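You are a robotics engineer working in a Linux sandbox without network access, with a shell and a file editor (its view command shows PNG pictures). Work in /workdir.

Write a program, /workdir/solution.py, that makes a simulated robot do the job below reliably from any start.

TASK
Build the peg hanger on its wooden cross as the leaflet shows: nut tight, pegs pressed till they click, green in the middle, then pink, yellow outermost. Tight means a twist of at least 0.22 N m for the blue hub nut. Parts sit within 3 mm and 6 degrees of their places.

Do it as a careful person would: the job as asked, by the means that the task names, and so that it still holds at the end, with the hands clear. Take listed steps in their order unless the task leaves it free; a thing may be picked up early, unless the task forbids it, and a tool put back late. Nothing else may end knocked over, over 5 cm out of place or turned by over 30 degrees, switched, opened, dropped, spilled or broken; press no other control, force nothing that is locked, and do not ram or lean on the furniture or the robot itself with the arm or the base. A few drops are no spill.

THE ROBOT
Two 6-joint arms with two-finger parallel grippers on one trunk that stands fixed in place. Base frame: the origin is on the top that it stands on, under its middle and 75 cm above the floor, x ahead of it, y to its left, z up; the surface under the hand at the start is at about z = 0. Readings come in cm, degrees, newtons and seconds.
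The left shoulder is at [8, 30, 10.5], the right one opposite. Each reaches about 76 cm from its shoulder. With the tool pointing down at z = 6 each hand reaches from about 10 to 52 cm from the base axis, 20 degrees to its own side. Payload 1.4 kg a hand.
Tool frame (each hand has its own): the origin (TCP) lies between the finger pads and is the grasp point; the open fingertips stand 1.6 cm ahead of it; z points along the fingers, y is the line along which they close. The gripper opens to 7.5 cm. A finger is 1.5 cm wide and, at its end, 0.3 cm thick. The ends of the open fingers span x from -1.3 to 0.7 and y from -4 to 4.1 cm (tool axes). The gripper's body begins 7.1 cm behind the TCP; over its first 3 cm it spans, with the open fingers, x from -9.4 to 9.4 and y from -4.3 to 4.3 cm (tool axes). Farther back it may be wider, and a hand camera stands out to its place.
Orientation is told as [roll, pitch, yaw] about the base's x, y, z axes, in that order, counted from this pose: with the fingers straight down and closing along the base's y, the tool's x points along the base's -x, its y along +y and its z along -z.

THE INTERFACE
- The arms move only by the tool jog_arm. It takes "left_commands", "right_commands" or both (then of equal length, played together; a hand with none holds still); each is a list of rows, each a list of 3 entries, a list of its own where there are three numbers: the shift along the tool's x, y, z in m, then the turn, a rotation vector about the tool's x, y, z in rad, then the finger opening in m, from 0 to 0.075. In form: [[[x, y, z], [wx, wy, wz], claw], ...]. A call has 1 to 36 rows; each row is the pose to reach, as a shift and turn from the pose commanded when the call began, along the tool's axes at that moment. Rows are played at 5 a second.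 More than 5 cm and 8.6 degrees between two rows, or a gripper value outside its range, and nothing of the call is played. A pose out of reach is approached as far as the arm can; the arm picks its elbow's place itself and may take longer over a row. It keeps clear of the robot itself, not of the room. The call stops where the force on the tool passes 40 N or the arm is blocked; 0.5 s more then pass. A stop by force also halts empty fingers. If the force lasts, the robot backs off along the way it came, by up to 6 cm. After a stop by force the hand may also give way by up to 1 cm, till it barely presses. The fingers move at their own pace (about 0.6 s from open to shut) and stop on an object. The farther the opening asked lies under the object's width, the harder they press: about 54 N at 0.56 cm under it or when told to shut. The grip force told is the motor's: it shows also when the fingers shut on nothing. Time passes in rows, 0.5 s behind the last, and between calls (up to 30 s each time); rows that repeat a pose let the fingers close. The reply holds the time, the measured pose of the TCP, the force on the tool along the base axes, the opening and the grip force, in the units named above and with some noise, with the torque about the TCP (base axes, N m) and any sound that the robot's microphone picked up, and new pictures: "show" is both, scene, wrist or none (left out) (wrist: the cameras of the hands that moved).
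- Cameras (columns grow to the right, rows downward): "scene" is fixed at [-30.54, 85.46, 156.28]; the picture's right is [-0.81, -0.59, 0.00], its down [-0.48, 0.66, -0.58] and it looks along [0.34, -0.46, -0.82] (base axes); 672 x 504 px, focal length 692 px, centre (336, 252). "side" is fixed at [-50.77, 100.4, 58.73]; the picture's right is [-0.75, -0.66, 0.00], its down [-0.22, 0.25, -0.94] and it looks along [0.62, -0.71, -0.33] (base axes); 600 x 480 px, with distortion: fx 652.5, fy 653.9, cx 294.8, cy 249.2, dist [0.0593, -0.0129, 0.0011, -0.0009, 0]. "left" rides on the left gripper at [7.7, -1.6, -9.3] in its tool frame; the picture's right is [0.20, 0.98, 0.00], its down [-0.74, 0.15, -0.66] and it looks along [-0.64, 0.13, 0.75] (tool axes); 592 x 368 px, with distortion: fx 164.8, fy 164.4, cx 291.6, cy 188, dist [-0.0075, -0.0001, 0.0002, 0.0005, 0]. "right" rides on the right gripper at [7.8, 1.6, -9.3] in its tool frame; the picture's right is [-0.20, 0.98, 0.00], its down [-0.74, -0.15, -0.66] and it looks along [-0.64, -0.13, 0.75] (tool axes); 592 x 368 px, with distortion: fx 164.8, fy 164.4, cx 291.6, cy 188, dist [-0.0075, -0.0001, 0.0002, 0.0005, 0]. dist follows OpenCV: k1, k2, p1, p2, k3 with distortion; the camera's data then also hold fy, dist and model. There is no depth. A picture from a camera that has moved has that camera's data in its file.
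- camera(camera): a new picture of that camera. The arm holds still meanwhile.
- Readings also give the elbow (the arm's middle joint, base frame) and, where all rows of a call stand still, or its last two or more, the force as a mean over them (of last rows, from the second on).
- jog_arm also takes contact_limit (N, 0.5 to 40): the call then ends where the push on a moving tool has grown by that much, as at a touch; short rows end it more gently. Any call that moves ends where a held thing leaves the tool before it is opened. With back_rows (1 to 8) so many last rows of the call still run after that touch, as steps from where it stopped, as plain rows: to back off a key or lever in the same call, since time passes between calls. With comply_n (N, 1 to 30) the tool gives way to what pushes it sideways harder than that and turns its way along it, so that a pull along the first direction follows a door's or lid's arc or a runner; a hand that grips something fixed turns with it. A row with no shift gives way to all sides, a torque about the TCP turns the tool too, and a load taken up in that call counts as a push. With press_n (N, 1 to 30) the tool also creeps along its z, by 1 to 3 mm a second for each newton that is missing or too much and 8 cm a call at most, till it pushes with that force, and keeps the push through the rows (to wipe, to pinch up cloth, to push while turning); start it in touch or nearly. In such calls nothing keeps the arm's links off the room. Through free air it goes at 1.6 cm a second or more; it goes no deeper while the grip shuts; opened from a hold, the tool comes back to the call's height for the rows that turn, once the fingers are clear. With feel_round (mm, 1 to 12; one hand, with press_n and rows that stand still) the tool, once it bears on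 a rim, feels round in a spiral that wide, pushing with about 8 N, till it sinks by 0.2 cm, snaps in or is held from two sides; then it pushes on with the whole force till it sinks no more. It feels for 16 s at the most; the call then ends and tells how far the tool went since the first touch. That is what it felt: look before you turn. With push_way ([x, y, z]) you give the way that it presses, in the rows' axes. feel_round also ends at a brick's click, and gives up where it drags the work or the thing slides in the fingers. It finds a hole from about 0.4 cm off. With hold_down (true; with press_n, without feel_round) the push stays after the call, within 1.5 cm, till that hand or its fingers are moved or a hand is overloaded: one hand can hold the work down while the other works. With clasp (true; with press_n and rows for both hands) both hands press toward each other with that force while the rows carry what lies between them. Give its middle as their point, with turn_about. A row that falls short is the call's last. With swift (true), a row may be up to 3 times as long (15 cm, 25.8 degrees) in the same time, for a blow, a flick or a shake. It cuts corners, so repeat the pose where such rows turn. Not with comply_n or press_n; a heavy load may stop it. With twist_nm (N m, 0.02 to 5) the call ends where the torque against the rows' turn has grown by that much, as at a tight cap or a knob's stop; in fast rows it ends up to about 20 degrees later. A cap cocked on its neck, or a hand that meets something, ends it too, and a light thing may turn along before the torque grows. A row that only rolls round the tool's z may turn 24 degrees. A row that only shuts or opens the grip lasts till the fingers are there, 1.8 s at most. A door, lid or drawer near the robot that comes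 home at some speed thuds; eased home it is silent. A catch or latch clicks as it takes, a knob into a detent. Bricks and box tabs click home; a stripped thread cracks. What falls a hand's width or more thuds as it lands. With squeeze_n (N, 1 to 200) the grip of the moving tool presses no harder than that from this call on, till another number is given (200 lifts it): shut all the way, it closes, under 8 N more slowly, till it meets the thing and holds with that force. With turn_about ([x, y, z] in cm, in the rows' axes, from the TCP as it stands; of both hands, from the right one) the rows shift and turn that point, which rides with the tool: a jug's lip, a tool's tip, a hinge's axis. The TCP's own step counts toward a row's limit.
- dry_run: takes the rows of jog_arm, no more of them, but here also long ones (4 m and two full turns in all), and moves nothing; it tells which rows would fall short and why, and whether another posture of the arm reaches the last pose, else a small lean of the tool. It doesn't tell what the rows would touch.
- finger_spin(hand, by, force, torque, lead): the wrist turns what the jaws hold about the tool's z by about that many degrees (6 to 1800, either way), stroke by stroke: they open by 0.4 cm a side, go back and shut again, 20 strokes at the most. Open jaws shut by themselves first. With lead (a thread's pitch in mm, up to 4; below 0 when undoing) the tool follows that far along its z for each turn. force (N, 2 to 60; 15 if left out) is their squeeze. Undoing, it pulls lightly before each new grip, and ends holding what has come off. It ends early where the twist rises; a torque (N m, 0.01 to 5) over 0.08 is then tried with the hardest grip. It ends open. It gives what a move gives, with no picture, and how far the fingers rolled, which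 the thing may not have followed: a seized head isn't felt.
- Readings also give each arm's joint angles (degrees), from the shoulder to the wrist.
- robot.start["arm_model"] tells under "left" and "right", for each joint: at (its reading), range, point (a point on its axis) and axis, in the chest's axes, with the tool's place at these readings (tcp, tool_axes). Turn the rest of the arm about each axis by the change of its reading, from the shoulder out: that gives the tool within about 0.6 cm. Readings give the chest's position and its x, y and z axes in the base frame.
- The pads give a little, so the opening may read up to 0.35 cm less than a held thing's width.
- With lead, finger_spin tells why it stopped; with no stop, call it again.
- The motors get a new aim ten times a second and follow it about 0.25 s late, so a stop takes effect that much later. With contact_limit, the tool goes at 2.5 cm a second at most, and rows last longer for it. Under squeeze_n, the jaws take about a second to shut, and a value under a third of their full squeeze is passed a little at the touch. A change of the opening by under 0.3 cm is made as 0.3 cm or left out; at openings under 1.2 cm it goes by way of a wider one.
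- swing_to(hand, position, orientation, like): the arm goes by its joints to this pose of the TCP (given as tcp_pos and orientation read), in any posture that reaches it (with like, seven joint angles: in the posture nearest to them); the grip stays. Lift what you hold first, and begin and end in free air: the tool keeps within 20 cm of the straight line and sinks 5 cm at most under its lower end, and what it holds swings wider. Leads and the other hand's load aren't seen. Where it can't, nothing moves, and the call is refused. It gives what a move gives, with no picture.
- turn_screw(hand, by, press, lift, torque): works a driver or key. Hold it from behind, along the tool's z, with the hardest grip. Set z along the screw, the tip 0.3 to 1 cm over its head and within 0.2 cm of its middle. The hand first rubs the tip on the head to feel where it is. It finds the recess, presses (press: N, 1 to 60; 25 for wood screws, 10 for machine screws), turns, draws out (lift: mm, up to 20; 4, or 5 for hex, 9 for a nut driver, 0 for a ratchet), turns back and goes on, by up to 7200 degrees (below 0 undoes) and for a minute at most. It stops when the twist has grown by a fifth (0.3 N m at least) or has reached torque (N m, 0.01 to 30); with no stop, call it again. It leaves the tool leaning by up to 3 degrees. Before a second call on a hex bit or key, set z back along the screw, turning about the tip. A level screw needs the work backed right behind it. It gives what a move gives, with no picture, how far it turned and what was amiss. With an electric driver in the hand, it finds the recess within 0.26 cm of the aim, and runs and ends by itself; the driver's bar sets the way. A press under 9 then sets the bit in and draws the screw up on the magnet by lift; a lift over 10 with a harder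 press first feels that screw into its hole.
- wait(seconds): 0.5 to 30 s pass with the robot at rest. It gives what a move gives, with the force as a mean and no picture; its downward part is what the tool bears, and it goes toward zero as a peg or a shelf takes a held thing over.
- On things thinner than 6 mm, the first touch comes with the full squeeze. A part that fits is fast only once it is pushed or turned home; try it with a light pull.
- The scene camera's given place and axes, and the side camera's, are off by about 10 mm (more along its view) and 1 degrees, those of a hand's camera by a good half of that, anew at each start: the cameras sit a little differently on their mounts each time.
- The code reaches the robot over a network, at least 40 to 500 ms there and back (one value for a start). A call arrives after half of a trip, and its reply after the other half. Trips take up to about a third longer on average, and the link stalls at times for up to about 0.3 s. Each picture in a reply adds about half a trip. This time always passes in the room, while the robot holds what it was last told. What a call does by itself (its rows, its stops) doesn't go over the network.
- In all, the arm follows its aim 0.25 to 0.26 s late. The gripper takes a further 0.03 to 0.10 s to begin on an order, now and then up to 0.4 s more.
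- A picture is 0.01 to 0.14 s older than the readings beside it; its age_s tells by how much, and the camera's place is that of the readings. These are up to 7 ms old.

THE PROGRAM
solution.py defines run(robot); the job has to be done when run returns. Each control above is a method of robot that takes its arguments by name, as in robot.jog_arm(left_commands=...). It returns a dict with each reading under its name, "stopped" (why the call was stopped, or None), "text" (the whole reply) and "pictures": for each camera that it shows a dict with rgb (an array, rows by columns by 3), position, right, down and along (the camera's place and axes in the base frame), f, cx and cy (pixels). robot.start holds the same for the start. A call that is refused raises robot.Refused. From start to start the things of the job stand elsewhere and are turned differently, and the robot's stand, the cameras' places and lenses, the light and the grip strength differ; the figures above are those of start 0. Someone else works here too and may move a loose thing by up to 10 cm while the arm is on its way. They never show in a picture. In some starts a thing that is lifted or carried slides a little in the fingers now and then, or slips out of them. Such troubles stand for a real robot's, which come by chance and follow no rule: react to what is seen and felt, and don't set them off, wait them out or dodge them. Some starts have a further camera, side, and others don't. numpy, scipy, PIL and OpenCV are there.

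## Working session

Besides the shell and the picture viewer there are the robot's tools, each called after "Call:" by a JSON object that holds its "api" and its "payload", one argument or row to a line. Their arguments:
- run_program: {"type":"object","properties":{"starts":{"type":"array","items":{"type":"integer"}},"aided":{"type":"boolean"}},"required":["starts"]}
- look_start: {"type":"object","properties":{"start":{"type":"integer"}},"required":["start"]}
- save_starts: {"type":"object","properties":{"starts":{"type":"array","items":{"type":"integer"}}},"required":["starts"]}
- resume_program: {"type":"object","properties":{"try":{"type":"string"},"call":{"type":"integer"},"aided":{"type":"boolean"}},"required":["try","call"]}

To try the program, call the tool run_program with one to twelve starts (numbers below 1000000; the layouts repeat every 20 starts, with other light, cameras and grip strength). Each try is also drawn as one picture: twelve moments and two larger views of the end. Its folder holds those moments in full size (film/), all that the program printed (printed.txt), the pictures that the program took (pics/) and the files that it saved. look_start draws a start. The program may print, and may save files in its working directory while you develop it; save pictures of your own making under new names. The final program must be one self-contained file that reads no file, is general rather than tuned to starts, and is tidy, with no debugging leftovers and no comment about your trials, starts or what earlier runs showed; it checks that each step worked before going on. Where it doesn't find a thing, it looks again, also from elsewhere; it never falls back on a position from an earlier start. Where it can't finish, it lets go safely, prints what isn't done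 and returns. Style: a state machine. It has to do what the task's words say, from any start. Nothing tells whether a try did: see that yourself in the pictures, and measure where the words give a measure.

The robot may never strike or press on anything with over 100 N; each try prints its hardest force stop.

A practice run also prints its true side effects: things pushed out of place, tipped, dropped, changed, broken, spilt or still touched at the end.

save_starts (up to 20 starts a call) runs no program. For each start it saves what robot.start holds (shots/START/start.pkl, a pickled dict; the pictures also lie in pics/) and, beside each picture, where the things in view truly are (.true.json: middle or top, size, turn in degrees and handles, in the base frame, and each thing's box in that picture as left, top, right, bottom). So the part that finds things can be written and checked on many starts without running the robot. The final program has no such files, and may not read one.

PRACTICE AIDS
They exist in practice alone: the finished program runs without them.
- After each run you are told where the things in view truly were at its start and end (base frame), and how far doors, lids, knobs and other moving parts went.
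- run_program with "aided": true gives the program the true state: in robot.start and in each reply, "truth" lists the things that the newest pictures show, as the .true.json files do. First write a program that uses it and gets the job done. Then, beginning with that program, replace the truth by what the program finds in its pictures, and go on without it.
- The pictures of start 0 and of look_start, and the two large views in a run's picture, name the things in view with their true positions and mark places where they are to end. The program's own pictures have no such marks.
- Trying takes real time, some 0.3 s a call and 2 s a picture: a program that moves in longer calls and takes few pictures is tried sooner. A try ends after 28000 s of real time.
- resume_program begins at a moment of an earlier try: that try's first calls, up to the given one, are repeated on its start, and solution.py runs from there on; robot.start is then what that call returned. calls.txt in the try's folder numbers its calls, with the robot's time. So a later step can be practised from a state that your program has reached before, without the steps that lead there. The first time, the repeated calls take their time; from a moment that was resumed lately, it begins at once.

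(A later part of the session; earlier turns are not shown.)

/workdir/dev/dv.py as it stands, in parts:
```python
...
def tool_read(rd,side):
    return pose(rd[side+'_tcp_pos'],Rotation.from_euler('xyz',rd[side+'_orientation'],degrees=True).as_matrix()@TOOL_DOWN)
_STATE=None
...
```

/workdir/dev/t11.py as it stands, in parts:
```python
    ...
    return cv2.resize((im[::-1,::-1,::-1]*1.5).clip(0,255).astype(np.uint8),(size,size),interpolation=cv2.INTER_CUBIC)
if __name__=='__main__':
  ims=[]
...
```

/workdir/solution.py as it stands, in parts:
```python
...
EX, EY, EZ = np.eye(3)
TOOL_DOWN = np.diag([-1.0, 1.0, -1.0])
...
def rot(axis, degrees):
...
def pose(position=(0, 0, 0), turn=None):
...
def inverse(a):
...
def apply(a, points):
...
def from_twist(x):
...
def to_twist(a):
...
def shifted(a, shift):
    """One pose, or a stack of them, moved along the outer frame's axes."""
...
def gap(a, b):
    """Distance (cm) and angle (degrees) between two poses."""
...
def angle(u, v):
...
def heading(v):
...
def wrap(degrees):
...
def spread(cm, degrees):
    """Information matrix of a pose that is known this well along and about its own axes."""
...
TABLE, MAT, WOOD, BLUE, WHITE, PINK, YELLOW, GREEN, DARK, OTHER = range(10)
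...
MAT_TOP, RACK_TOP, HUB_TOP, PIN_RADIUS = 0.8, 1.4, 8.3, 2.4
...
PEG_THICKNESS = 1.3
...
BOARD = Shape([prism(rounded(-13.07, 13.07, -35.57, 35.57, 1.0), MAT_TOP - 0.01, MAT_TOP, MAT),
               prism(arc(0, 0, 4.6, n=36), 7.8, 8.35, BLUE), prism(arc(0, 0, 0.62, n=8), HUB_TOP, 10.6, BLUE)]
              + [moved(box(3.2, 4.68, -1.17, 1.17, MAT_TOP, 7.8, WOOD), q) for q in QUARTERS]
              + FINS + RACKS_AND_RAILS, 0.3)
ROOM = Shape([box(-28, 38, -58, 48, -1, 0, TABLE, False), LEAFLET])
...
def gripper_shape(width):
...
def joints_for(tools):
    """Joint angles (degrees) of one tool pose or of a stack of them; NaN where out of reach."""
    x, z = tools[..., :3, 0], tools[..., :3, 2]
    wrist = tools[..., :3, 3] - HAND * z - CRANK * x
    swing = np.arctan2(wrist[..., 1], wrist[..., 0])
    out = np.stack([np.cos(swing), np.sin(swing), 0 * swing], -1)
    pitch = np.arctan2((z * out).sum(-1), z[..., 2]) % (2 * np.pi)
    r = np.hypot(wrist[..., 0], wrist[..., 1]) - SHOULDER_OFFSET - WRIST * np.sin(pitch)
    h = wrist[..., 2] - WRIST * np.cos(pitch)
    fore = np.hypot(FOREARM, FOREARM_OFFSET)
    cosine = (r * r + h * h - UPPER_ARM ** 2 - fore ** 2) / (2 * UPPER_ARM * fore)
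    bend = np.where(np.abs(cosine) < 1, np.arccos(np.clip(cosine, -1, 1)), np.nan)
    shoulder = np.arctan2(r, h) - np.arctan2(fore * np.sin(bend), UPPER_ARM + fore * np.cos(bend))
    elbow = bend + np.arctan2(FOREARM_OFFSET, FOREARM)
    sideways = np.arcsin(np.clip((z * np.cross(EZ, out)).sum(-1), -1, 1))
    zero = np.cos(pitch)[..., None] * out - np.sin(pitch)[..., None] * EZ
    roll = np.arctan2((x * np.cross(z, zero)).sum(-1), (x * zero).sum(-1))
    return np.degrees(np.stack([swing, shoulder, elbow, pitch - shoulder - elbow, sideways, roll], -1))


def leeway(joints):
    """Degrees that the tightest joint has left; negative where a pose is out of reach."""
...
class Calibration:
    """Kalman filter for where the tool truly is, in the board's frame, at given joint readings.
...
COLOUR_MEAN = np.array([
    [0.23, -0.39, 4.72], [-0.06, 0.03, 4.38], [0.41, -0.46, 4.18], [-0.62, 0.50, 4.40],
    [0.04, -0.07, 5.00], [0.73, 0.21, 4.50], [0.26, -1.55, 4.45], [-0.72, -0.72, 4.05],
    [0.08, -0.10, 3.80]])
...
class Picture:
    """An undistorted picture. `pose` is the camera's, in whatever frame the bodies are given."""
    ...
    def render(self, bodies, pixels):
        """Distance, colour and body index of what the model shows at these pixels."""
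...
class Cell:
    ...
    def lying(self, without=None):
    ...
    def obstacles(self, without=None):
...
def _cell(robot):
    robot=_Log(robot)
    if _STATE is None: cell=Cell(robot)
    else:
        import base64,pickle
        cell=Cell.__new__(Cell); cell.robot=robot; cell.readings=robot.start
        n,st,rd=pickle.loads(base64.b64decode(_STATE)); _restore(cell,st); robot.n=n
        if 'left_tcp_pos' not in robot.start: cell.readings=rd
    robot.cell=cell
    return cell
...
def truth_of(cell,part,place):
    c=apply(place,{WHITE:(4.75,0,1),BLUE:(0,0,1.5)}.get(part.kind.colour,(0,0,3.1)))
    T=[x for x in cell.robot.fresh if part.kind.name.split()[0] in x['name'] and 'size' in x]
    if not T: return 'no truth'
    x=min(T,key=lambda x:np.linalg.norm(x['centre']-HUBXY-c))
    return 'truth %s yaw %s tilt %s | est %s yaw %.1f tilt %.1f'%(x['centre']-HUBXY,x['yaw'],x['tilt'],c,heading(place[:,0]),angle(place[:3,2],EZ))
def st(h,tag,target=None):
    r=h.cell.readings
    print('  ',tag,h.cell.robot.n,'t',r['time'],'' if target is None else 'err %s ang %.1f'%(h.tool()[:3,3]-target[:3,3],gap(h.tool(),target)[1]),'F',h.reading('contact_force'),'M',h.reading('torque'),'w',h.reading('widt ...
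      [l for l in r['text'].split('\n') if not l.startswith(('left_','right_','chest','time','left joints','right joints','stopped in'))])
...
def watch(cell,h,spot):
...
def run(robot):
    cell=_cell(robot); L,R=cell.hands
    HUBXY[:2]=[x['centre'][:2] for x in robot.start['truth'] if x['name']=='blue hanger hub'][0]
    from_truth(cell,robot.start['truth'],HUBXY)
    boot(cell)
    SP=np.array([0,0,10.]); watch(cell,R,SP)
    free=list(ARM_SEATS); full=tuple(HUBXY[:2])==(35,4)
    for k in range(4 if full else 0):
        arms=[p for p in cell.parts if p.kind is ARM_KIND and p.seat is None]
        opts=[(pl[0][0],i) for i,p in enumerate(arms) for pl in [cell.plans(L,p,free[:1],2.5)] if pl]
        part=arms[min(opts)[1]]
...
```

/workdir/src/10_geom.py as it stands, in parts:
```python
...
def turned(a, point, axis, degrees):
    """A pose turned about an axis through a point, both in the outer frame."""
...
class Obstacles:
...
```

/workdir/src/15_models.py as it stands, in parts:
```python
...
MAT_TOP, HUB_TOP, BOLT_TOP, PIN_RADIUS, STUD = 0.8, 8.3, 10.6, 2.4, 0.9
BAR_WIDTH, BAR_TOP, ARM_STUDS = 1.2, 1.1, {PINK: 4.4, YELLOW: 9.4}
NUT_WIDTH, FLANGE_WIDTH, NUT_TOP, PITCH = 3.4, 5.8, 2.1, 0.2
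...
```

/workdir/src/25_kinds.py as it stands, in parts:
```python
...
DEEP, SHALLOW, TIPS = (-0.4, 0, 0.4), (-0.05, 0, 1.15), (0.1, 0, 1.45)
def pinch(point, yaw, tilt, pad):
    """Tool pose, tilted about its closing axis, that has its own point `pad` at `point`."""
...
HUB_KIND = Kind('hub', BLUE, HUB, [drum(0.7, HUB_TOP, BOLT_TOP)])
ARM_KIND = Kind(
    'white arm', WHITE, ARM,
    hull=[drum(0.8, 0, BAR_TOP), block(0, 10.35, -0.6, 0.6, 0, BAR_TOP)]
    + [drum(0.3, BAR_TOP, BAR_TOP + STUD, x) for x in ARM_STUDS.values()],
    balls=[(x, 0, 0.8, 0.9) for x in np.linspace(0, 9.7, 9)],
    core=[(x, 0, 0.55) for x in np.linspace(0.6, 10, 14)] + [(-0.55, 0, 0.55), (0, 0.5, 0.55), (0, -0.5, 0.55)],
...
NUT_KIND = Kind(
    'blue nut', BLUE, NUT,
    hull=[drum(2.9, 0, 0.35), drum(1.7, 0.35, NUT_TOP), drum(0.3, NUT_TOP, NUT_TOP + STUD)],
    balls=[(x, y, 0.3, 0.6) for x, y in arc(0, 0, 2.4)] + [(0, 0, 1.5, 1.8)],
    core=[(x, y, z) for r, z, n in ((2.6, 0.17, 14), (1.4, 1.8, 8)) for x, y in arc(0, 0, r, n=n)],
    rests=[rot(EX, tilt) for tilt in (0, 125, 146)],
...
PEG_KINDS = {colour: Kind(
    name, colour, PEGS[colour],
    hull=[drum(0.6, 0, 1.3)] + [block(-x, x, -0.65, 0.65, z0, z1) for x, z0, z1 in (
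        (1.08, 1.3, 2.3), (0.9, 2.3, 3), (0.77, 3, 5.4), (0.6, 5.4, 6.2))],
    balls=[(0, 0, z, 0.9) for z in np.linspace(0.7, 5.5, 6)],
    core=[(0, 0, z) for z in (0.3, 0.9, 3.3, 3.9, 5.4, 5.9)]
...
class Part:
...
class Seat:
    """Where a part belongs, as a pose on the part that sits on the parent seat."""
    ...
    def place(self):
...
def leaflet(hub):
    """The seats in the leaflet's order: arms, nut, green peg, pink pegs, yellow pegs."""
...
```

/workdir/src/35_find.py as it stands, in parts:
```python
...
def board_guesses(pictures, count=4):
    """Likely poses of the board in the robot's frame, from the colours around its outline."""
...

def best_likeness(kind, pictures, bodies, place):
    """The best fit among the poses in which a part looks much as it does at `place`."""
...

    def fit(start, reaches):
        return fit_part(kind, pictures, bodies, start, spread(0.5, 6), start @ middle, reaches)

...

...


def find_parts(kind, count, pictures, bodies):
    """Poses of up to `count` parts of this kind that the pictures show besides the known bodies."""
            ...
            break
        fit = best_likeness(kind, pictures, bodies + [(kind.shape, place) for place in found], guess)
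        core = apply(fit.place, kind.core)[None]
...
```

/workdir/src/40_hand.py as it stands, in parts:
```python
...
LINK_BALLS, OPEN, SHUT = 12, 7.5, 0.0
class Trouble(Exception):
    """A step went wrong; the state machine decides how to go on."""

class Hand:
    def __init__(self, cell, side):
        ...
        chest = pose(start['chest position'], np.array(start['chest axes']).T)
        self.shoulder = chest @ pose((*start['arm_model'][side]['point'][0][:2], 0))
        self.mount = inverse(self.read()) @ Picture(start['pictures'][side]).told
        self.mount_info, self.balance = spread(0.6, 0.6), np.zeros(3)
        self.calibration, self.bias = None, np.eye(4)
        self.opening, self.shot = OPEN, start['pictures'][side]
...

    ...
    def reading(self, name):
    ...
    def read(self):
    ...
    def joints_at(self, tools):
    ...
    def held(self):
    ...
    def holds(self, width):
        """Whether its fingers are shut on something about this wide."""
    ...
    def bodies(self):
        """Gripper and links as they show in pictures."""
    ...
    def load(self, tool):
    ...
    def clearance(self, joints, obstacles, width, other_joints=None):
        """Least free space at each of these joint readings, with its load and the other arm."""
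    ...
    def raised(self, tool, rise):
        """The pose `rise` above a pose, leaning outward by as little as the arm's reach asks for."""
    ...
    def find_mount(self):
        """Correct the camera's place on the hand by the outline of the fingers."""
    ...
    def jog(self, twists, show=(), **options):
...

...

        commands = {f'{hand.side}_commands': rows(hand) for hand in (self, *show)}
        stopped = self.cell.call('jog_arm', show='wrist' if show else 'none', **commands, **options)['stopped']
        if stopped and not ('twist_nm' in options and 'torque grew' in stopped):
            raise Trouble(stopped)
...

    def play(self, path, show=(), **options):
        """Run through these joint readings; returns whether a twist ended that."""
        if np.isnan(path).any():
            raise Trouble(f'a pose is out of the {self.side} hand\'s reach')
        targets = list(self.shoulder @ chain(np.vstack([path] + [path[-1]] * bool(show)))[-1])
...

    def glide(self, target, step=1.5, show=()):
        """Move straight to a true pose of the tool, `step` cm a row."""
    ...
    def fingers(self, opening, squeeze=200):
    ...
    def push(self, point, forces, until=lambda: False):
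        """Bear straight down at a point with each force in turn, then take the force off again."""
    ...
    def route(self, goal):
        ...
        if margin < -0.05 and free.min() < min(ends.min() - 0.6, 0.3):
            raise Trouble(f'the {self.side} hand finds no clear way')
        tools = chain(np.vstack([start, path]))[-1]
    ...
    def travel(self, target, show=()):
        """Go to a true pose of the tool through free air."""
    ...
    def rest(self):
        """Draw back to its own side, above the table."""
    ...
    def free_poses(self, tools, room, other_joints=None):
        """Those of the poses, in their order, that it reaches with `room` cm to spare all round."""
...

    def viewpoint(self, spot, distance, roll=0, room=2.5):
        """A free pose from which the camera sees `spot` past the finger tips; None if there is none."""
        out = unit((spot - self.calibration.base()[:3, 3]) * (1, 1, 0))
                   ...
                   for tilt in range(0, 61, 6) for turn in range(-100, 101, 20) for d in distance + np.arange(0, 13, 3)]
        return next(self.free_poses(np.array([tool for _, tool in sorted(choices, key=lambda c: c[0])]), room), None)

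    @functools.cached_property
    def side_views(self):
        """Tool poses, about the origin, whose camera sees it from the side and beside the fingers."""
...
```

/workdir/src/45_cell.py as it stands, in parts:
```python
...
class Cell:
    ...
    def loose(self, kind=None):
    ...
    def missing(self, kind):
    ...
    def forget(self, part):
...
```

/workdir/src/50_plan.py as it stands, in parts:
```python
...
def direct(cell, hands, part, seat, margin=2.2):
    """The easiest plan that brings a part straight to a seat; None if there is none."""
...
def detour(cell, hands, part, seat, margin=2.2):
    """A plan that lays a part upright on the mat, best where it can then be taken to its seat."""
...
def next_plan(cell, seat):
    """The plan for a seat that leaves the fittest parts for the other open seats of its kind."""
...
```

```bash
cd /workdir && cat > src/60_build.py <<'E'
# ---------------------------------------------------------------------------
# The state machine
# ---------------------------------------------------------------------------
State = enum.Enum('State', 'LOCATE SURVEY CHOOSE FETCH CARRY ALIGN PRESS SET_DOWN SCREW TIGHTEN RECOVER FINISH')

MAX_SETBACKS, MAX_STEPS = 30, 500
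TIGHT, TWIST = 0.22, 0.42  # what the nut needs, and the reading that includes the joints' friction (N m)
NUT_HOME = HUB_TOP + BAR_TOP
# How far a part that has been measured may have moved by itself, loose or on the hanger.
LOOSE = spread(0.2, 2)
PLAY = {HUB_KIND: spread((0.08, 0.08, 0.01), 0.03), NUT_KIND: spread((0.08, 0.08, 0.1), 0.03),
        ARM_KIND: spread((0.08, 0.08, 0.03), (0.3, 0.2, 1.5)),
        **{kind: spread(0.15, 2) for kind in PEG_KINDS.values()}}
# Hand, spot, distance from the finger tips and roll of the views that cover the table.
VIEWS = [(0, (2, 27, 1), 15, 20), (1, (2, -27, 3), 14, -20), (0, (0, 1, 9), 10, 0), (0, (-10, 34, 1), 15, -30),
         (1, (0, -1, 9), 10, 0), (1, (-9, -22, 3), 14, 40)]
# Offsets along and across a seat at which a part that didn't go on is tried again.
PECKS = [(0, 0), (0, 0), (0, 0.17), (0, -0.17), (0.17, 0), (-0.17, 0)]


class Builder:
    def __init__(self, robot):
        self.cell = Cell(robot)
        self.nut = next(seat for seat in self.cell.seats if seat.kind is NUT_KIND)
        self.located, self.plan, self.surveyed, self.setbacks = False, None, None, 0
        self.turned, self.twist = 0, 0

    def run(self):
        state = State.LOCATE
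        for _ in range(MAX_STEPS):
            if state is State.FINISH or self.setbacks > MAX_SETBACKS:
                break
            try:
                state = getattr(self, state.name.lower())()
            except Trouble as trouble:
                print(f'{state.name}: {trouble}')
                self.setbacks += 1
                state = State.RECOVER
        self.finish()

    # --- finding things ----------------------------------------------------
    def locate(self):
        """Find the board, and calibrate both arms and their cameras on it."""
        cell = self.cell
        shots = cell.robot.start['pictures'] if not self.setbacks else cell.call(
            'jog_arm', show='both', **{f'{hand.side}_commands': [[[0] * 3, [0] * 3, OPEN / 100]] for hand in cell.hands})['pictures']
        guesses = board_guesses([Picture(shots[camera]) for camera in ('left', 'right', 'scene')])
        for hand in cell.hands:
            hand.calibration = Calibration(inverse(guesses[self.setbacks // 2 % len(guesses)]) @ hand.shoulder, hand.joints())
        for hand in cell.hands:
            hand.find_mount()
        for hand, side in zip(cell.hands, (1, -1)):
            hand.opening = PEG_THICKNESS
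            for roll in (0, 40, -40):
                hand.view(np.array([0, 9.0 * side, 8]), 8, roll, room=4)
                if hand.find_mount() and hand.look(lost=True).located:
                    break
            else:
                raise Trouble(f'the {hand.side} hand does not see the board')
            hand.opening = OPEN
            if side > 0:
                hand.view(np.array([-4.0, 22, 2]), 16)
                hand.look()
        self.located = True
        return State.SURVEY

    def survey(self):
        """Look the table over: measure the known parts anew and seek those that are missing."""
        cell, pictures = self.cell, []
        kinds = dict.fromkeys(seat.kind for seat in cell.seats)
        for roll, shift in ((0, (0, 0, 0)), (60, (6, 5, 0)), (-60, (-7, -5, 0))):
            for index, spot, distance, own_roll in VIEWS:
                hand = cell.hands[index]
                hand.opening = OPEN
                try:
                    hand.view(np.add(spot, shift), distance, own_roll + roll)
                except NoWay:
                    continue
                pictures += [picture for picture in [hand.look()] if picture.located]
            if len(pictures) < 2:
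                continue
            for part in cell.lying():
                self.confirm(part, pictures)
            for kind in kinds:
                if cell.missing(kind):
                    cell.parts += [Part(kind, place) for place in find_parts(kind, cell.missing(kind), pictures, cell.bodies())]
            if not any(cell.missing(kind) for kind in kinds):
                break
        self.surveyed = self.progress()
        return State.CHOOSE

    def confirm(self, part, pictures):
        """Measure a known part; forget it if it is gone, and free its seat if it is off that."""
        cell = self.cell
        seat = next((seat for seat in cell.seats if seat.part is part), None)
        fit = cell.measure(part, pictures, LOOSE if part in cell.loose() else PLAY[part.kind], (12, 6, 3, 2))
        under_nut = seat is not None and seat.kind is ARM_KIND and self.nut.part is not None
        if part is cell.hub or under_nut or fit.count < 30:
            return
        if fit.support < (0.5 if seat is None or seat.kind is ARM_KIND else 0.25):
            cell.forget(part)
        elif seat is not None and seat.kind is ARM_KIND and not sits(part.place, seat):
            cell.forget(part)

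    def progress(self):
        return sum(seat.part is not None for seat in self.cell.seats), self.twist >= TWIST

    def choose(self):
        """Go on with the leaflet's next step; all is looked over before the nut, after it and at the end."""
        cell = self.cell
        if self.nut.part is None:
            self.turned, self.twist = 0, 0
        elif self.twist < TWIST:
            return State.SCREW
        seat = next((seat for seat in cell.seats if seat.part is None), None)
        if (seat is None or seat.kind in (NUT_KIND, PEG_KINDS[GREEN])) and self.surveyed != self.progress():
            return State.SURVEY
        if seat is None:
            return State.FINISH
        if not cell.loose(seat.kind):
            self.setbacks += 8
            raise Trouble(f'no {seat.kind.name} is to be seen')
        self.plan = next_plan(cell, seat)
        return State.FETCH

    # --- moving a part -----------------------------------------------------
    def fetch(self):
        """Hover over the part, make sure of its place, take it and lift it."""
        cell, plan = self.cell, self.plan
        hand, part = plan.hand, plan.part
        take, put = part.place @ plan.grasp, plan.end @ plan.grasp
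        rise = headroom(part, take) + 2
        cell.watch(hand, [take, hand.raised(take, rise), hand.raised(put, 4), put], plan.end[:3, 3])
        hand.opening = plan.opening
        hand.travel(hand.raised(take, rise), [hand])
        picture, known = hand.look(), part.place
        fit = best_likeness(part.kind, [picture], cell.bodies(part), known, LOOSE)
        if fit.support < 0.55 or fit.hits < 25:
            cell.forget(part)
            raise Trouble(f'the {part.kind.name} is no longer where it was')
        part.place = nearest_alike(part.kind, fit.place, known)
        if max(np.divide(gap(part.place, known), (0.6, 8))) > 1:
            self.setbacks += 0.5
            return State.CHOOSE
        for other in cell.loose():
            if other is not part and gap(other.place, known)[0] < 14:
                self.confirm(other, [picture])
                if other not in cell.parts:
                    raise Trouble(f'a {other.kind.name} nearby has moved')
        take = part.place @ plan.grasp
        hand.glide(hand.raised(take, 1.6))
        hand.glide(take, 0.6, [hand])
        if not cell.measure(part, [hand.look()], spread(0.12, 1.2)).good:
            raise Trouble(f'the {part.kind.name} is not between the fingers')
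        take = part.place @ plan.grasp
        for _ in range(2):
            if gap(hand.tool(), take)[0] > 0.17:
                hand.glide(take)
        if gap(hand.tool(), take)[0] > 0.5:
            raise Trouble(f'the fingers do not get down to the {part.kind.name}')
        slide = to_twist(inverse(hand.tool()) @ take)
        hand.fingers(SHUT)
        if not hand.holds(plan.width):
            raise Trouble(f'the fingers did not shut squarely on the {part.kind.name}')
        hand.part, hand.grip = part, from_twist(slide * (1, 0, 1, 0, 1, 0)) @ inverse(plan.grasp)
        hand.glide(hand.raised(take, 1.6), 0.6)
        hand.glide(hand.raised(take, 3.5))
        return State.CARRY

    def carry(self):
        """Bring the part over its seat, and see whether it can be set on as it sits in the fingers."""
        cell, plan = self.cell, self.plan
        hand = plan.hand
        if plan.seat is None:
            return State.SET_DOWN
        hand.travel(hand.raised(plan.end @ inverse(hand.grip), plan.seat.kind.entry + 3), cell.hands)
        self.sight()
        self.plan = direct(cell, [hand], plan.part, plan.seat) or detour(cell, [hand], plan.part, plan.seat)
        if self.plan is None:
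            self.plan = plan
            raise Trouble(f'the {plan.part.kind.name} can be neither set on nor laid down')
        self.plan.width = plan.width
        return State.ALIGN if self.plan.seat else State.SET_DOWN

    def sight(self):
        """Measure the held part and what it goes on; returns the part's pose in its seat's frame."""
        cell, plan = self.cell, self.plan
        if not plan.hand.holds(plan.width):
            raise Trouble(f'the {plan.part.kind.name} has slipped')
        pictures, parent = cell.look(), plan.seat.parent.part
        cell.gauge(plan.hand, pictures)
        cell.measure(parent, pictures, PLAY[parent.kind])
        plan.end = nearest_alike(plan.part.kind, plan.seat.place(), plan.end)
        return inverse(plan.end) @ plan.hand.held()

    def above(self, height):
        """The tool's pose that holds the part this high over its seat."""
        plan = self.plan
        peck = PECKS[plan.seat.failures % len(PECKS)]
        return plan.end @ pose((*peck, height)) @ inverse(plan.hand.grip)

    def align(self):
        """Come down to just above the pin, bolt or stud, till the part is seen to be in line with it."""
        cell, plan = self.cell, self.plan
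        hand, low = plan.hand, plan.seat.kind.entry + 0.5
        if gap(hand.tool(), self.above(low))[1] > 30:
            hand.travel(hand.raised(self.above(0), low + 2.5))
        for height in (low + 1.2, low + 0.6):
            hand.glide(hand.raised(self.above(0), height), 0.8)
        for _ in range(4):
            hand.glide(self.above(low), 0.4, cell.hands)
            self.sight()
            shift, turn = hand.held()[:2, 3] - (self.above(0) @ hand.grip)[:2, 3], gap(hand.tool(), self.above(0))[1]
            if np.linalg.norm(shift) < 0.12 and turn < 1.5:
                return State.PRESS
            if turn > 4:
                return State.CARRY
        return State.PRESS

    def press(self):
        """Lower the part onto its seat; press it home if it has gone on, else lift it for another try."""
        cell, plan = self.cell, self.plan
        hand, seat, kind, clicks = plan.hand, plan.seat, plan.seat.kind, cell.clicks
        snaps = kind in PEG_KINDS.values()

        def clicked():
            if snaps and cell.clicks > clicks:
                seat.part = plan.part
            return seat.part is not None

        hand.glide(self.above(-0.2), 0.3)
        hand.push(hand.held()[:3, 3], [min(kind.force, 9)])
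        if not clicked():
            x, y, z = self.sight()[:3, 3]
            if snaps and (z < 0.5 or np.hypot(x, y) < 0.1):
                hand.push(hand.held()[:3, 3], [15, 20, 25, 30], clicked)
            elif not snaps and sits(hand.held(), seat):
                seat.part = plan.part
        if not clicked():
            seat.failures += 1
            self.setbacks += 0.3
            hand.glide(hand.raised(self.above(0), kind.entry + 1.5), 0.6)
            return State.CARRY
        if kind is ARM_KIND:
            hand.glide(turned(hand.tool(), plan.end[:3, 3], EZ, -2))
        self.let_go(hand, plan.end)
        self.confirm(plan.part, cell.look())
        return State.CHOOSE if seat.part else State.SURVEY

    def let_go(self, hand, place):
        """Open the fingers a little, leaving the part at `place`, and rise clear of it."""
        part, tool = hand.part, hand.tool()
        part.place = place
        hand.fingers(min(hand.reading('width') + 1.1, OPEN))
        hand.part = None
        hand.glide(hand.raised(tool, 1.5), 0.8)
        hand.glide(hand.raised(tool, max(headroom(part, tool) + 1.5, 3)), show=self.cell.hands)

    def set_down(self):
        """Lay the held part on the mat; one that is let go leaning is sought again."""
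        cell, plan = self.cell, self.plan
        hand, part = plan.hand, plan.part
        put = plan.end @ inverse(hand.grip)
        cell.watch(hand, [hand.raised(put, 4), put], plan.end[:3, 3])
        hand.travel(hand.raised(put, 3.5), cell.hands)
        for height in (1.2, -0.1):
            if not hand.holds(plan.width):
                raise Trouble(f'the {part.kind.name} has slipped')
            cell.gauge(hand, cell.look())
            hand.glide(hand.raised(plan.end @ inverse(hand.grip), height), 0.4, cell.hands if height > 0 else ())
        self.let_go(hand, plan.end)
        self.setbacks += 0.3
        if plan.end[2, 2] > 0.99 and cell.measure(part, cell.look(), LOOSE).good:
            return State.CHOOSE
        cell.forget(part)
        return State.SURVEY

    # --- the nut -----------------------------------------------------------
    def stroke(self):
        """The hand and the tool poses of the longest clockwise stroke about the hub's bolt."""
        axis = pose((*self.cell.hub.place[:2, 3], self.nut.part.place[2, 3]))
        yaws, strokes = axis @ np.array([pose(turn=rot(EZ, -yaw)) for yaw in range(0, 720, 7)]), []
        for hand, tilt in itertools.product(self.cell.hands, (0, -8, -15, -22)):
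            tools = yaws @ pinch((0, 0, 1.45), 0, tilt, SHALLOW)
            joints = hand.joints_at(tools)
            runs, _ = ndimage.label((leeway(joints) > 3) & (np.abs(np.diff(joints[:, 5], prepend=0)) < 20))
            run = runs == np.bincount(runs, runs > 0).argmax()
            length = run.sum() * runs.any()
            strokes.append((length + tilt / 6 + 8 * (hand is self.plan.hand), hand, tools[run]))
        return max(strokes, key=lambda stroke: stroke[0])[1:]

    def grip_nut(self, hand, tools, squeeze):
        """Take the nut by its body, in the first of the poses of a stroke."""
        cell, nut = self.cell, self.nut.part
        hand.opening = NUT_WIDTH + 1.3
        turn = ((heading(tools[0][:3, 1]) - heading(hand.tool()[:3, 1])) + 20) % 360 - 20
        back = np.array([turned(shifted(tools[0], 0.5 * EZ), nut.place[:3, 3], EZ, -a)
                         for a in np.linspace(turn, 0, 2 + int(turn / 18))])
        if max(np.divide(gap(hand.tool(), back[0]), (1.2, 4))) < 1 and leeway(hand.joints_at(back)).min() > 0:
            hand.play(hand.joints_at(np.concatenate([back[1:], back[-1:]])), swift=True)
        else:
            cell.watch(hand, [*tools[::4], tools[-1], tools[0]], nut.place[:3, 3])
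            hand.travel(hand.raised(tools[0], 3.5))
        hand.glide(tools[0], 0.8, cell.hands)
        pictures, height = cell.look(), nut.place[2, 3]
        cell.measure(cell.hub, pictures, PLAY[HUB_KIND])
        if not cell.measure(nut, pictures, PLAY[NUT_KIND]).good:
            raise Trouble('the nut is not seen on the bolt')
        tools = shifted(tools, (0, 0, nut.place[2, 3] - height))
        if gap(hand.tool(), tools[0])[0] > 0.25:
            hand.glide(tools[0])
        hand.fingers(SHUT, squeeze)
        if not hand.holds(NUT_WIDTH):
            raise Trouble('the fingers did not shut squarely on the nut')
        return tools

    def screw(self):
        """One stroke of the nut with a light grip, which ends where the twist rises."""
        nut = self.nut.part
        hand, tools = self.stroke()
        tools = self.grip_nut(hand, tools, 14)
        lead = PITCH * 7 / 360 * np.arange(len(tools))
        engaged = nut.place[2, 3] < BOLT_TOP - NUT_KIND.entry - 0.15
        down = lead if engaged else lead + np.minimum(np.arange(len(tools)) / 6, 0.7)
        met = hand.play(hand.joints_at(np.array([shifted(t, -d * EZ) for t, d in zip(tools, down)])[1:]), twist_nm=0.12)
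        turn = ((heading(tools[0][:3, 1]) - heading(hand.tool()[:3, 1])) + 20) % 360 - 20
        if not engaged:
            hand.glide(turned(shifted(tools[0], -PITCH * turn / 360 * EZ), nut.place[:3, 3], EZ, -turn))
        hand.fingers(NUT_WIDTH + 1.3)
        self.turned += turn
        nut.place = shifted(nut.place, -PITCH * turn / 360 * EZ)
        if nut.place[2, 3] < NUT_HOME + 0.2 and (met or self.turned > 2400):
            return State.TIGHTEN
        if met or self.turned > 3600:
            self.setbacks += 1
        return State.SCREW

    def tighten(self):
        """Turn the nut on in small steps with a hard grip till the twist is there."""
        nut = self.nut.part
        hand, tools = self.stroke()
        tools = self.grip_nut(hand, tools[len(tools) // 4:], 200)

        def turn(degrees):
            tool = hand.tool()
            hand.jog([to_twist(inverse(tool) @ turned(tool, nut.place[:3, 3], EZ, degrees))] * 2)
            lever = (hand.tool()[:3, 3] - nut.place[:3, 3]) / 100
            return hand.reading('torque')[2] + np.cross(lever, hand.reading('contact_force'))[2]

        twist, before = 0, 0
        for _ in range(min(len(tools) * 2, 30)):
            twist, before = turn(-2 if twist > 0.15 else -3.5), twist
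            if min(twist, before + 0.25) >= TWIST:
                self.twist = twist
                break
        for _ in range(8):
            if twist > 0.06:
                twist = turn(1.5)
        if self.twist:
            self.centre_hanger(hand, turn)
        tool = hand.tool()
        hand.fingers(NUT_WIDTH + 1.3)
        if not self.twist:
            self.setbacks += 1
            return State.TIGHTEN
        hand.glide(hand.raised(tool, 3.5))
        return State.CHOOSE

    def centre_hanger(self, hand, turn):
        """The hub has play in the cross: turn the hanger back till its arms lie along the fins."""
        cell = self.cell
        arms = [seat for seat in cell.seats if seat.kind is ARM_KIND]
        for _ in range(3):
            pictures = cell.look()
            seen = [seat for seat in arms if cell.measure(seat.part, pictures, PLAY[ARM_KIND], (14, 7, 3, 2)).good]
            askew = np.mean([heading((inverse(seat.local) @ seat.part.place)[:3, 0]) for seat in seen] or 0)
            if askew > -0.7 or turn(min(-askew, 1.3)) < -0.12:
                break

    # --- setbacks and the end ----------------------------------------------
    def recover(self):
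        """Get clear of the work; go on with a part that is still held, else look the table over."""
        cell, plan = self.cell, self.plan
        if not self.located:
            return State.LOCATE
        for hand in cell.hands:
            if hand.part and any(seat.part is hand.part for seat in cell.seats):
                self.let_go(hand, plan.end)
            elif hand.part and hand.holds(plan.width):
                hand.glide(hand.raised(hand.tool(), 2.5), 0.8)
                self.plan = detour(cell, [hand], hand.part, next(s for s in cell.seats if s.part is None)) or plan
                self.plan.width = plan.width
                return State.CARRY
            elif hand.part and hand.reading('width') > 0.5:
                plan.width = hand.reading('width')
                return State.RECOVER
            elif hand.part:
                cell.forget(hand.part)
        for hand in cell.hands:
            if hand.reading('width') > 0.5 and hand.opening == SHUT:
                hand.fingers(min(hand.reading('width') + 1.1, OPEN))
            if hand.clearance(hand.joints()[None], cell.obstacles(), hand.reading('width'))[0] < 1.5:
                hand.glide(hand.raised(hand.tool(), 4), 0.8)
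        return State.SURVEY

    def finish(self):
        """Put down what is held, draw both hands back and tell what is not done."""
        cell = self.cell
        for _ in range(3 * self.located):
            try:
                if any(hand.part for hand in cell.hands) and self.recover() is State.CARRY:
                    self.set_down()
                for hand in cell.hands:
                    if hand.part is None:
                        hand.rest()
                break
            except Trouble as trouble:
                print(f'FINISH: {trouble}')
        undone = [f'a {seat.kind.name} is not on' for seat in cell.seats if seat.part is None]
        undone += [f'a {seat.kind.name} is off its place' for seat in cell.seats
                   if seat.part is not None and seat is not self.nut and not sits(seat.part.place, seat)]
        undone += ['the nut is not tight'] * (self.twist < TWIST)
        print('Not done: ' + '; '.join(undone) if undone else 'The hanger is built.')


def run(robot):
    Builder(robot).run()
E
cat >> src/25_kinds.py <<'E'


def nearest_alike(kind, place, known):
    """`place` with that one of the part's like yaws which is nearest to a known pose."""
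    return min((place @ pose(turn=rot(EZ, yaw)) for yaw in kind.yaws), key=lambda like: gap(like, known)[1])


def sits(place, seat):
    """Whether a part at this pose is down on its seat."""
    off = inverse(seat.place()) @ nearest_alike(seat.kind, place, seat.place())
    turn = angle(off[:3, 2], EZ) if seat.kind is NUT_KIND else gap(off, pose())[1]
    return np.linalg.norm(off[:3, 3]) < 0.3 and turn < 6 and angle(off[:3, 2], EZ) < (2.5 if seat.kind is ARM_KIND else 6)


def headroom(part, tool):
    """How far the tool has to rise for its finger tips to be above a part."""
    return apply(part.place, part.kind.shape.corners)[:, 2].max() - apply(tool, [(0.7, 0, 1.6), (-0.5, 0, 1.6)])[:, 2].min()
E
python - <<'E'
s=open('/workdir/src/40_hand.py').read()
s=s.replace('''class Hand:''','''class NoWay(Trouble):
    """A hand can't get to a pose; it has not moved."""


class Hand:''')
s=s.replace("raise Trouble(f'the {self.side} hand finds no clear way')","raise NoWay(f'the {self.side} hand finds no clear way')")
s=s.replace("raise Trouble(f'a pose is out","raise NoWay(f'a pose is out")
s=s.replace('''    def viewpoint(self, spot, distance, roll=0, room=2.5):
        """A free pose from which the camera sees `spot` past the finger tips; None if there is none."""''','''    def view(self, spot, distance, roll=0, room=2.5):
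        """Go to where the camera sees `spot` past the finger tips, and take a picture."""''')
s=s.replace('''        return next(self.free_poses(np.array([tool for _, tool in sorted(choices, key=lambda c: c[0])]), room), None)
''','''        for tool in self.free_poses(np.array([tool for _, tool in sorted(choices, key=lambda c: c[0])]), room):
            return self.travel(tool, [self])
        raise NoWay(f'the {self.side} hand finds no place to look from')
''')
open('/workdir/src/40_hand.py','w').write(s)
s=open('/workdir/src/35_find.py').read()
s=s.replace("def best_likeness(kind, pictures, bodies, place):","def best_likeness(kind, pictures, bodies, place, info):").replace("start, spread(0.5, 6), start @ middle","start, info, start @ middle").replace("for place in found], guess)","for place in found], guess, spread(0.5, 6))")
open('/workdir/src/35_find.py','w').write(s)
E
cat > dev/log.py <<'E'


# ===== development only =====
import pickle as _pk, time as _time, os as _os
np.set_printoptions(precision=2,suppress=True,linewidth=170)
_K={k.name:k for k in [HUB_KIND,ARM_KIND,NUT_KIND,*PEG_KINDS.values()]}
_G={'log':None,'builder':None}
def _dump(cell):
    ix=lambda p:None if p is None or p not in cell.parts else cell.parts.index(p)
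    return dict(parts=[(p.kind.name,p.place) for p in cell.parts],seats=[(ix(s.part),s.failures) for s in cell.seats],
      hands=[{**{k:v for k,v in vars(h).items() if k not in('cell','shot','side_views')},'part':ix(h.part),'calibration':None if h.calibration is None else dict(vars(h.calibration))} for h in cell.hands])
def _restore(st,readings):
    cell=Cell.__new__(Cell); cell.readings=readings; cell.clicks=0
    cell.parts=[Part(_K[n],p) for n,p in st['parts']]; cell.hub=cell.parts[0]; cell.seats=leaflet(Seat(HUB_KIND,None,pose(),cell.hub)); cell.hands=[]
    for s,(i,f) in zip(cell.seats,st['seats']): s.part=None if i is None else cell.parts[i]; s.failures=f
    for d in st['hands']:
        h=Hand.__new__(Hand); vars(h).update(d); h.cell=cell; h.shot=None; cell.hands.append(h)
        h.part=None if d['part'] is None else cell.parts[d['part']]
        if d['calibration'] is not None:
            h.calibration=Calibration.__new__(Calibration); vars(h.calibration).update(d['calibration'])
    return cell
class _Log:
    def __init__(s,robot):
        s._r=robot; s.start=robot.start; s.Refused=robot.Refused; s.n=0; s.fresh=robot.start.get('truth') or []; s.t=0
        s._f=open('log.pkl','wb'); _pk.dump(('start',{},robot.start),s._f)
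        s.hub=np.array([[*x['centre'][:2],0] for x in s.fresh if x['name']=='blue hanger hub'] or [[0,0,0]])[0]
    def note(s,kind,data):
        _pk.dump((kind,data,None),s._f); s._f.flush()
    def __getattr__(s,name):
        f=getattr(s._r,name)
        def call(**kw):
            r=f(**kw); s.n+=1; s.t=r.get('time',s.t)
            if r.get('truth'): s.fresh=r['truth']
            _pk.dump((name,kw,r),s._f); s._f.flush()
            if r.get('heard') or r.get('stopped') or 'out of reach' in r['text']: print('    !',s.n,r.get('heard'),r.get('stopped'),'OUT OF REACH' if 'out of reach' in r['text'] else '')
            return r
        return call
def tw(a):
    x=to_twist(a); return '%s %s'%(x[:3].round(2),np.degrees(x[3:]).round(1))
def truth_of(kind,place):
    L=_G['log']; c=apply(place,{'white arm':(4.75,0,1),'blue nut':(0,0,1.5),'hub':(0,0,5.9)}.get(kind.name,(0,0,3.1)))
    est='%s y%.1f t%.1f'%(c,heading(place[:,0]),angle(place[:3,2],EZ))
    T=[x for x in L.fresh if 'size' in x and all(w in x['name'] for w in kind.name.split()) and (kind is not HUB_KIND or 'nut' not in x['name'])]
    if not T: return est
    x=min(T,key=lambda x:np.linalg.norm(x['centre']-L.hub-c))
    return est+' | off %s y%s t%s'%(c-(x['centre']-L.hub),x['yaw'],x['tilt'])
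def _wrap(cls,name,after,before=None):
    f=getattr(cls,name)
    def g(*a,**k):
        if before: before(*a,**k)
        r=f(*a,**k); after(r,*a,**k); return r
    setattr(cls,name,g)
def _hooks():
    def state(name):
        def before(b):
            L=_G['log']; L.note('state',(L.n,name,_dump(b.cell))); p=b.plan
            print('%s n=%d t=%.0f cpu=%.0f'%(name.upper(),L.n,L.t,_time.process_time()),'' if name not in('fetch','set_down','align') else '%s %s cost %.1f %s grasp %s lean %.0f/%.0f open %.1f end %s'%(p.hand.side,p.part.kind.name,p.cost,'seat' if p.seat else 'DETOUR',p.grasp[:3,3],angle((p.part.place@p.grasp)[:3,2],-EZ),angle((p.end@p.grasp)[:3,2],-EZ),p.opening,p.end[:3,3]),flush=True)
        def after(r,b):
            if name in('survey','finish'):
                for p in b.cell.parts:
                    s=[s for s in b.cell.seats if s.part is p]
                    if name=='survey' and not s and b.surveyed[0]>0 and 'peg' in p.kind.name and p.place[1,3]<-17 and p.place[2,2]>.99: continue
                    print('     ',p.kind.name,truth_of(p.kind,p.place),'seat '+tw(inverse(s[0].place())@nearest_alike(p.kind,p.place,s[0].place())) if s else '')
        _wrap(Builder,name,after,before)
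    for s in State: state(s.name.lower())
    def look(p,h,lost=False):
        L=_G['log']; L.note('look',(L.n,h.side,p.pose,p.balance,p.located,_dump(h.cell)))
        if not p.located or gap(h.bias,pose())[0]>0.25: print('    look',L.n,h.side,'located',p.located,tw(h.bias))
    _wrap(Hand,'look',look)
    def measure(f,cell,part,pics,*a):
        if not f.good or _G.get('verbose') and len(pics)<3: print('    measure',_G['log'].n,part.kind.name,'sup %.2f/%d'%(f.support,f.count),truth_of(part.kind,f.place))
    _wrap(Cell,'measure',measure)
    _wrap(Builder,'sight',lambda r,b:print('    sight',_G['log'].n,tw(r),truth_of(b.plan.part.kind,b.plan.hand.held()),'F',b.plan.hand.reading('contact_force')))
    def gauge(r,cell,h,pics):
        if max(np.divide(gap(h.grip,_G['grip']),(0.25,2.5)))>1: print('    grip changed',tw(h.grip@inverse(_G['grip'])))
    _wrap(Cell,'gauge',gauge,lambda cell,h,pics:_G.update(grip=h.grip))
    _wrap(Hand,'fingers',lambda r,h,o,s=200:o==0 and print('    shut',_G['log'].n,h.reading('width'),h.reading('gripper_force')))
    def jog(r,h,tws,show=(),**k):
        import inspect
        names=[f.function for f in inspect.stack(0)[:6]]
        if 'push' in names: print('    push',_G['log'].n,'F',h.reading('contact_force'))
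        if 'turn' in names or 'twist_nm' in k: print('    turn',_G['log'].n,'yaw %.1f'%heading(h.tool()[:3,1]),'M',h.reading('torque'),'F',h.reading('contact_force'),[(x['centre'][2],x['yaw']) for x in _G['log'].fresh if 'hub' in x['name']])
    _wrap(Hand,'jog',jog)
def run(robot):
    _G['log']=_Log(robot); _hooks()
    b=_G['builder']=Builder(_G['log'])
    if 'experiment' in globals(): experiment(b)
    else: b.run()
    import resource; print('END t=%.0f calls=%d cpu=%.0f rss=%d setbacks=%.1f'%(_G['log'].t,_G['log'].n,_time.process_time(),resource.getrusage(0).ru_maxrss/1024,b.setbacks))
E
cat > dev/build.py <<'E'
"""build.py [final | EXP...]: src (+ log + experiment) -> solution.py"""
import sys,glob
s='\n\n\n'.join(open(f).read().rstrip() for f in sorted(glob.glob('/workdir/src/*.py')))+'\n'
if sys.argv[1:]!=['final']:
    s+=open('/workdir/dev/log.py').read()+''.join(open(a).read() for a in sys.argv[1:])
open('/workdir/solution.py','w').write(s); compile(s,'solution.py','exec'); print(len(s.split('\n')),'lines')
E
cat > dev/mock.py <<'E'
"""kinematic stand-in for the robot: mock.py START (runs solution.py in /tmp/mock)"""
import sys,os,pickle,json,time
exec(compile(open('/workdir/solution.py').read(),'/workdir/solution.py','exec'))
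HUBS={0:(35,4),1:(30,9),2:(30,4),3:(35,9),4:(30,-1),5:(35,9),6:(30,-6),7:(35,-1),8:(35,4),9:(30,14),10:(35,4),11:(35,4),12:(35,14),13:(35,14),14:(30,4),15:(30,-6),16:(35,4),17:(35,4),18:(30,-1),19:(35,4)}
OFF={ARM_KIND:(4.75,0,1),NUT_KIND:(0,0,1.5),HUB_KIND:(0,0,5.9)}
class Mock:
    class Refused(Exception): pass
    def __init__(s,k):
        s.start=pickle.load(open(f'/workdir/shots/{k}/start.pkl','rb')); s.hub=pose((*HUBS[k],0)); s.t=0
        seen={}
        for c in ['scene','left','right']:
            for x in json.load(open(f'/workdir/shots/{k}/pics/000_{c}.true.json'))['things']:
                if 'size' in x: seen[(x['name'],tuple(x['centre']))]=x
        s.parts=[Part(HUB_KIND,pose())]
        for x in seen.values():
            c=np.array(x['centre'])-s.hub[:3,3]; n=x['name']
            if 'arm' in n: s.parts.append(Part(ARM_KIND,pose(c,rot(EZ,x['yaw'])@rot(EX,90*(x['tilt']>60)))@pose((-4.75,0,-1))))
            elif 'nut' in n: s.parts.append(Part(NUT_KIND,pose(c-(0,0,1.5))))
        for (x,y),c in zip(itertools.product((-7.5,-.5,6.5),(-31,-25,-19)),(PINK,YELLOW)*3+(PINK,GREEN,YELLOW)): s.parts.append(Part(PEG_KINDS[c],pose((x,y,1.4),rot(EZ,-90))))
        s.T={};s.w={};s.mount={};s.held={};s.sh={};s.tq=0;s.heard=None
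        for c in('left','right'):
            s.T[c]=pose(s.start[c+'_tcp_pos'],Rotation.from_euler('xyz',s.start[c+'_orientation'],degrees=True).as_matrix()@TOOL_DOWN); s.w[c]=7.5
            s.mount[c]=inverse(s.T[c])@Picture(s.start['pictures'][c]).told; s.held[c]=None; s.sh[c]=pose((6,30 if c=='left' else -30,10.5))
        s.cmd=dict(s.T)
        for c in('left','right'): s.start['pictures'][c]=s.pic(c)
        s.start['truth']=s.truth()
    def truth(s):
        return [dict(name='blue hanger hub' if p.kind is HUB_KIND else 'blue hub nut' if p.kind is NUT_KIND else p.kind.name,size=0,centre=apply(s.hub@p.place,OFF.get(p.kind,(0,0,3.1))).round(2),yaw=round(heading(p.place[:,0])),tilt=round(angle(p.place[:3,2],EZ))) for p in s.parts]
    def pic(s,c):
        d=dict(s.start['pictures'][c]); d['dist']=None; p=Picture(d); p.pose=inverse(s.hub)@s.T[c]@s.mount[c]
        B=[(BOARD,pose()),(ROOM,pose())]+[(q.kind.shape,q.place) for q in s.parts]+[(gripper_shape(s.w[h]),inverse(s.hub)@s.T[h]) for h in s.T]
        px=np.stack(np.meshgrid(np.arange(592.),np.arange(368.)),-1).reshape(-1,2)
        col=p.render(B,px)[1]
        m=np.vstack([COLOUR_MEAN,[0.15,-0.2,4.45]]); rgb=np.exp(np.c_[m[:,0],0*m[:,0],m[:,1]]); rgb=rgb/rgb.mean(1,keepdims=True)*np.exp(m[:,2:])-6
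        d['rgb']=cv2.GaussianBlur(rgb[col].reshape(368,592,3),None,0.7).clip(0,255).astype(np.uint8); return d
    def reply(s,show=(),text='',stopped=None):
        r={k:v for k,v in s.start.items() if k not in('pictures','arm_model','truth')}; r.update(time=round(s.t,1),text=text,stopped=stopped,pictures={c:s.pic(c) for c in show},truth=s.truth(),heard=s.heard); s.heard=None
        for c in s.T:
            r[c+'_tcp_pos']=s.T[c][:3,3].round(2).tolist(); r[c+'_orientation']=Rotation.from_matrix(s.T[c][:3,:3]@TOOL_DOWN).as_euler('xyz',degrees=True).round(1).tolist(); r[c+'_width']=s.w[c]; r[c+'_gripper_force']=54*(s.held[c] is not None); r[c+'_torque']=[0,0,s.tq]
        return r
    def jog_arm(s,show='none',**kw):
        moved=[]; text=''; stopped=None
        for c in s.T:
            rows=kw.get(c+'_commands')
            if not rows: continue
            moved.append(c); T0=last=s.cmd[c]; assert len(rows)<=36; n=len(rows)
            for d,w,o in rows:
                T=T0@from_twist(np.r_[np.array(d)*100,w]); g=gap(last,T); last=T
                if g[0]>5*(1+2*kw.get('swift',0)) or g[1]>8.6*(1+2*kw.get('swift',0)): raise s.Refused(str(g))
                if leeway(joints_for(inverse(s.sh[c])@T))<-1: text='out of reach'; print('OUT OF REACH',joints_for(inverse(s.sh[c])@T)); break
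                s.cmd[c]=T; tool=inverse(s.hub)@T; H=s.held[c]
                if H is not None:
                    q,grip,width=H; P=tool@grip; r=np.hypot(*P[:2,3])
                    if q.kind is NUT_KIND and r<1.5 and P[2,3]<10.5 and q.place[2,3]<10.55:
                        a=wrap(heading(P[:,0])-heading(q.place[:,0])); z=q.place[2,3]+a/360*.2; q.place=pose((0,0,z),rot(EZ,heading(P[:,0]))); s.T[c]=s.hub@q.place@inverse(grip)
                        s.tq=max(0,(9.4-z)*1800*0.015) if a<0 else 0 if a>0 else s.tq
                        if 'twist_nm' in kw and s.tq>kw['twist_nm']: stopped='the torque grew'; s.cmd[c]=s.T[c]; break
                    else:
                        floor=None if r>13 or P[2,3]<6 or q.place[2,3]<8 else 8.3 if q.kind is ARM_KIND else 10.5 if q.kind is NUT_KIND else 11.5 if r<1.5 else 9.4
                        if floor and P[2,3]<floor-0.01 and (q.kind is not NUT_KIND or r<1.5):
                            if 'peg' in q.kind.name and floor-P[2,3]>2 and not hasattr(q,'snap'): q.snap=1; s.heard='snap'
                            q.place=shifted(q.place,(floor-q.place[2,3])*EZ) if floor-P[2,3]>0.25 else shifted(P,(floor-P[2,3])*EZ); s.T[c]=s.hub@q.place@inverse(grip)
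                        else: q.place=P; s.T[c]=T
                    if o*100>width:
                        s.held[c]=None; s.T[c]=T
                        if q.place[2,3]<5: q.place=pose((*q.place[:2,3],0.8),rot(EZ,heading(q.place[:,0])))
                else:
                    s.T[c]=T
                    if o==0 and s.w[c]>0:
                        for q in s.parts[1:]:
                            if Obstacles(q.kind.hull).distance(apply(inverse(q.place)@tool,[(0,0,1.)]))[0]<0.2:
                                y=np.abs(q.place[:3,:3].T@tool[:3,1]); s.held[c]=(q,inverse(tool)@q.place,1.2 if q.kind is ARM_KIND else 3.35 if q.kind is NUT_KIND else 1.25)
                s.w[c]=s.held[c][2] if s.held[c] else o*100
        s.t+=0.6+0.2*n
        return s.reply(moved if show=='wrist' else (),text,stopped)
if __name__=='__main__':
    os.makedirs('/tmp/mock/'+sys.argv[1],exist_ok=True); os.chdir('/tmp/mock/'+sys.argv[1]); t=time.time(); m=Mock(int(sys.argv[1])); run(m); print('robot s',m.t,'real',time.time()-t)
E
cat > dev/s1.py <<'E'
def experiment(b):
    b.locate(); b.survey()
E
export OMP_NUM_THREADS=1; python dev/build.py dev/s1.py && timeout 500 python dev/mock.py 0 2>&1 | tail -40
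```

```text
1934 lines
LOCATE n=0 t=0 cpu=4 
SURVEY n=3 t=6 cpu=15 
      hub [ 0.  -0.   5.9] y0.0 t0.0 | off [ 0. -0.  0.] y0 t0 
      white arm [ 9.4  18.46  2.4 ] y169.9 t8.4 | off [0.   0.06 0.  ] y170 t0 
      white arm [ 3.21 26.99  2.69] y0.0 t0.3 | off [ 0.01 -0.01 -0.01] y0 t0 
      white arm [-6.8  20.8   1.78] y97.0 t0.6 | off [ 0.   -0.   -0.02] y97 t0 
      white arm [-11.5   32.98   1.8 ] y17.1 t0.6 | off [-0.   -0.02 -0.  ] y17 t0 
      blue nut [ 4.2  41.79  1.51] y31.6 t0.2 | off [-0.   -0.01  0.01] y0 t0 
      green peg [  6.51 -25.     4.49] y-90.5 t0.4 | off [ 0.01 -0.   -0.01] y-90 t0 
      pink peg [ -7.5  -18.99   4.5 ] y-89.0 t0.1 | off [ 0.    0.01 -0.  ] y-90 t0 
      pink peg [ -0.5  -25.     4.49] y89.7 t0.4 | off [ 0.    0.   -0.01] y-90 t0 
      pink peg [ -7.5  -30.99   4.51] y90.3 t0.5 | off [-0.    0.01  0.01] y-90 t0 
      pink peg [  6.5  -31.     4.53] y-87.9 t0.8 | off [0.   0.   0.03] y-90 t0 
      yellow peg [  6.5 -19.    4.5] y89.9 t0.4 | off [-0.  0.  0.] y-90 t0 
      yellow peg [ -0.51 -30.99   4.53] y-90.1 t0.3 | off [-0.01  0.01  0.03] y-90 t0 
      yellow peg [ -7.5  -24.99   4.49] y90.5 t0.3 | off [-0.    0.01 -0.01] y-90 t0 
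      yellow peg [ -0.49 -18.99   4.51] y91.1 t0.5 | off [0.01 0.01 0.01] y-90 t0 
END t=22 calls=9 cpu=48 rss=258 setbacks=0.0
robot s 21.599999999999998 real 70.62772464752197
```

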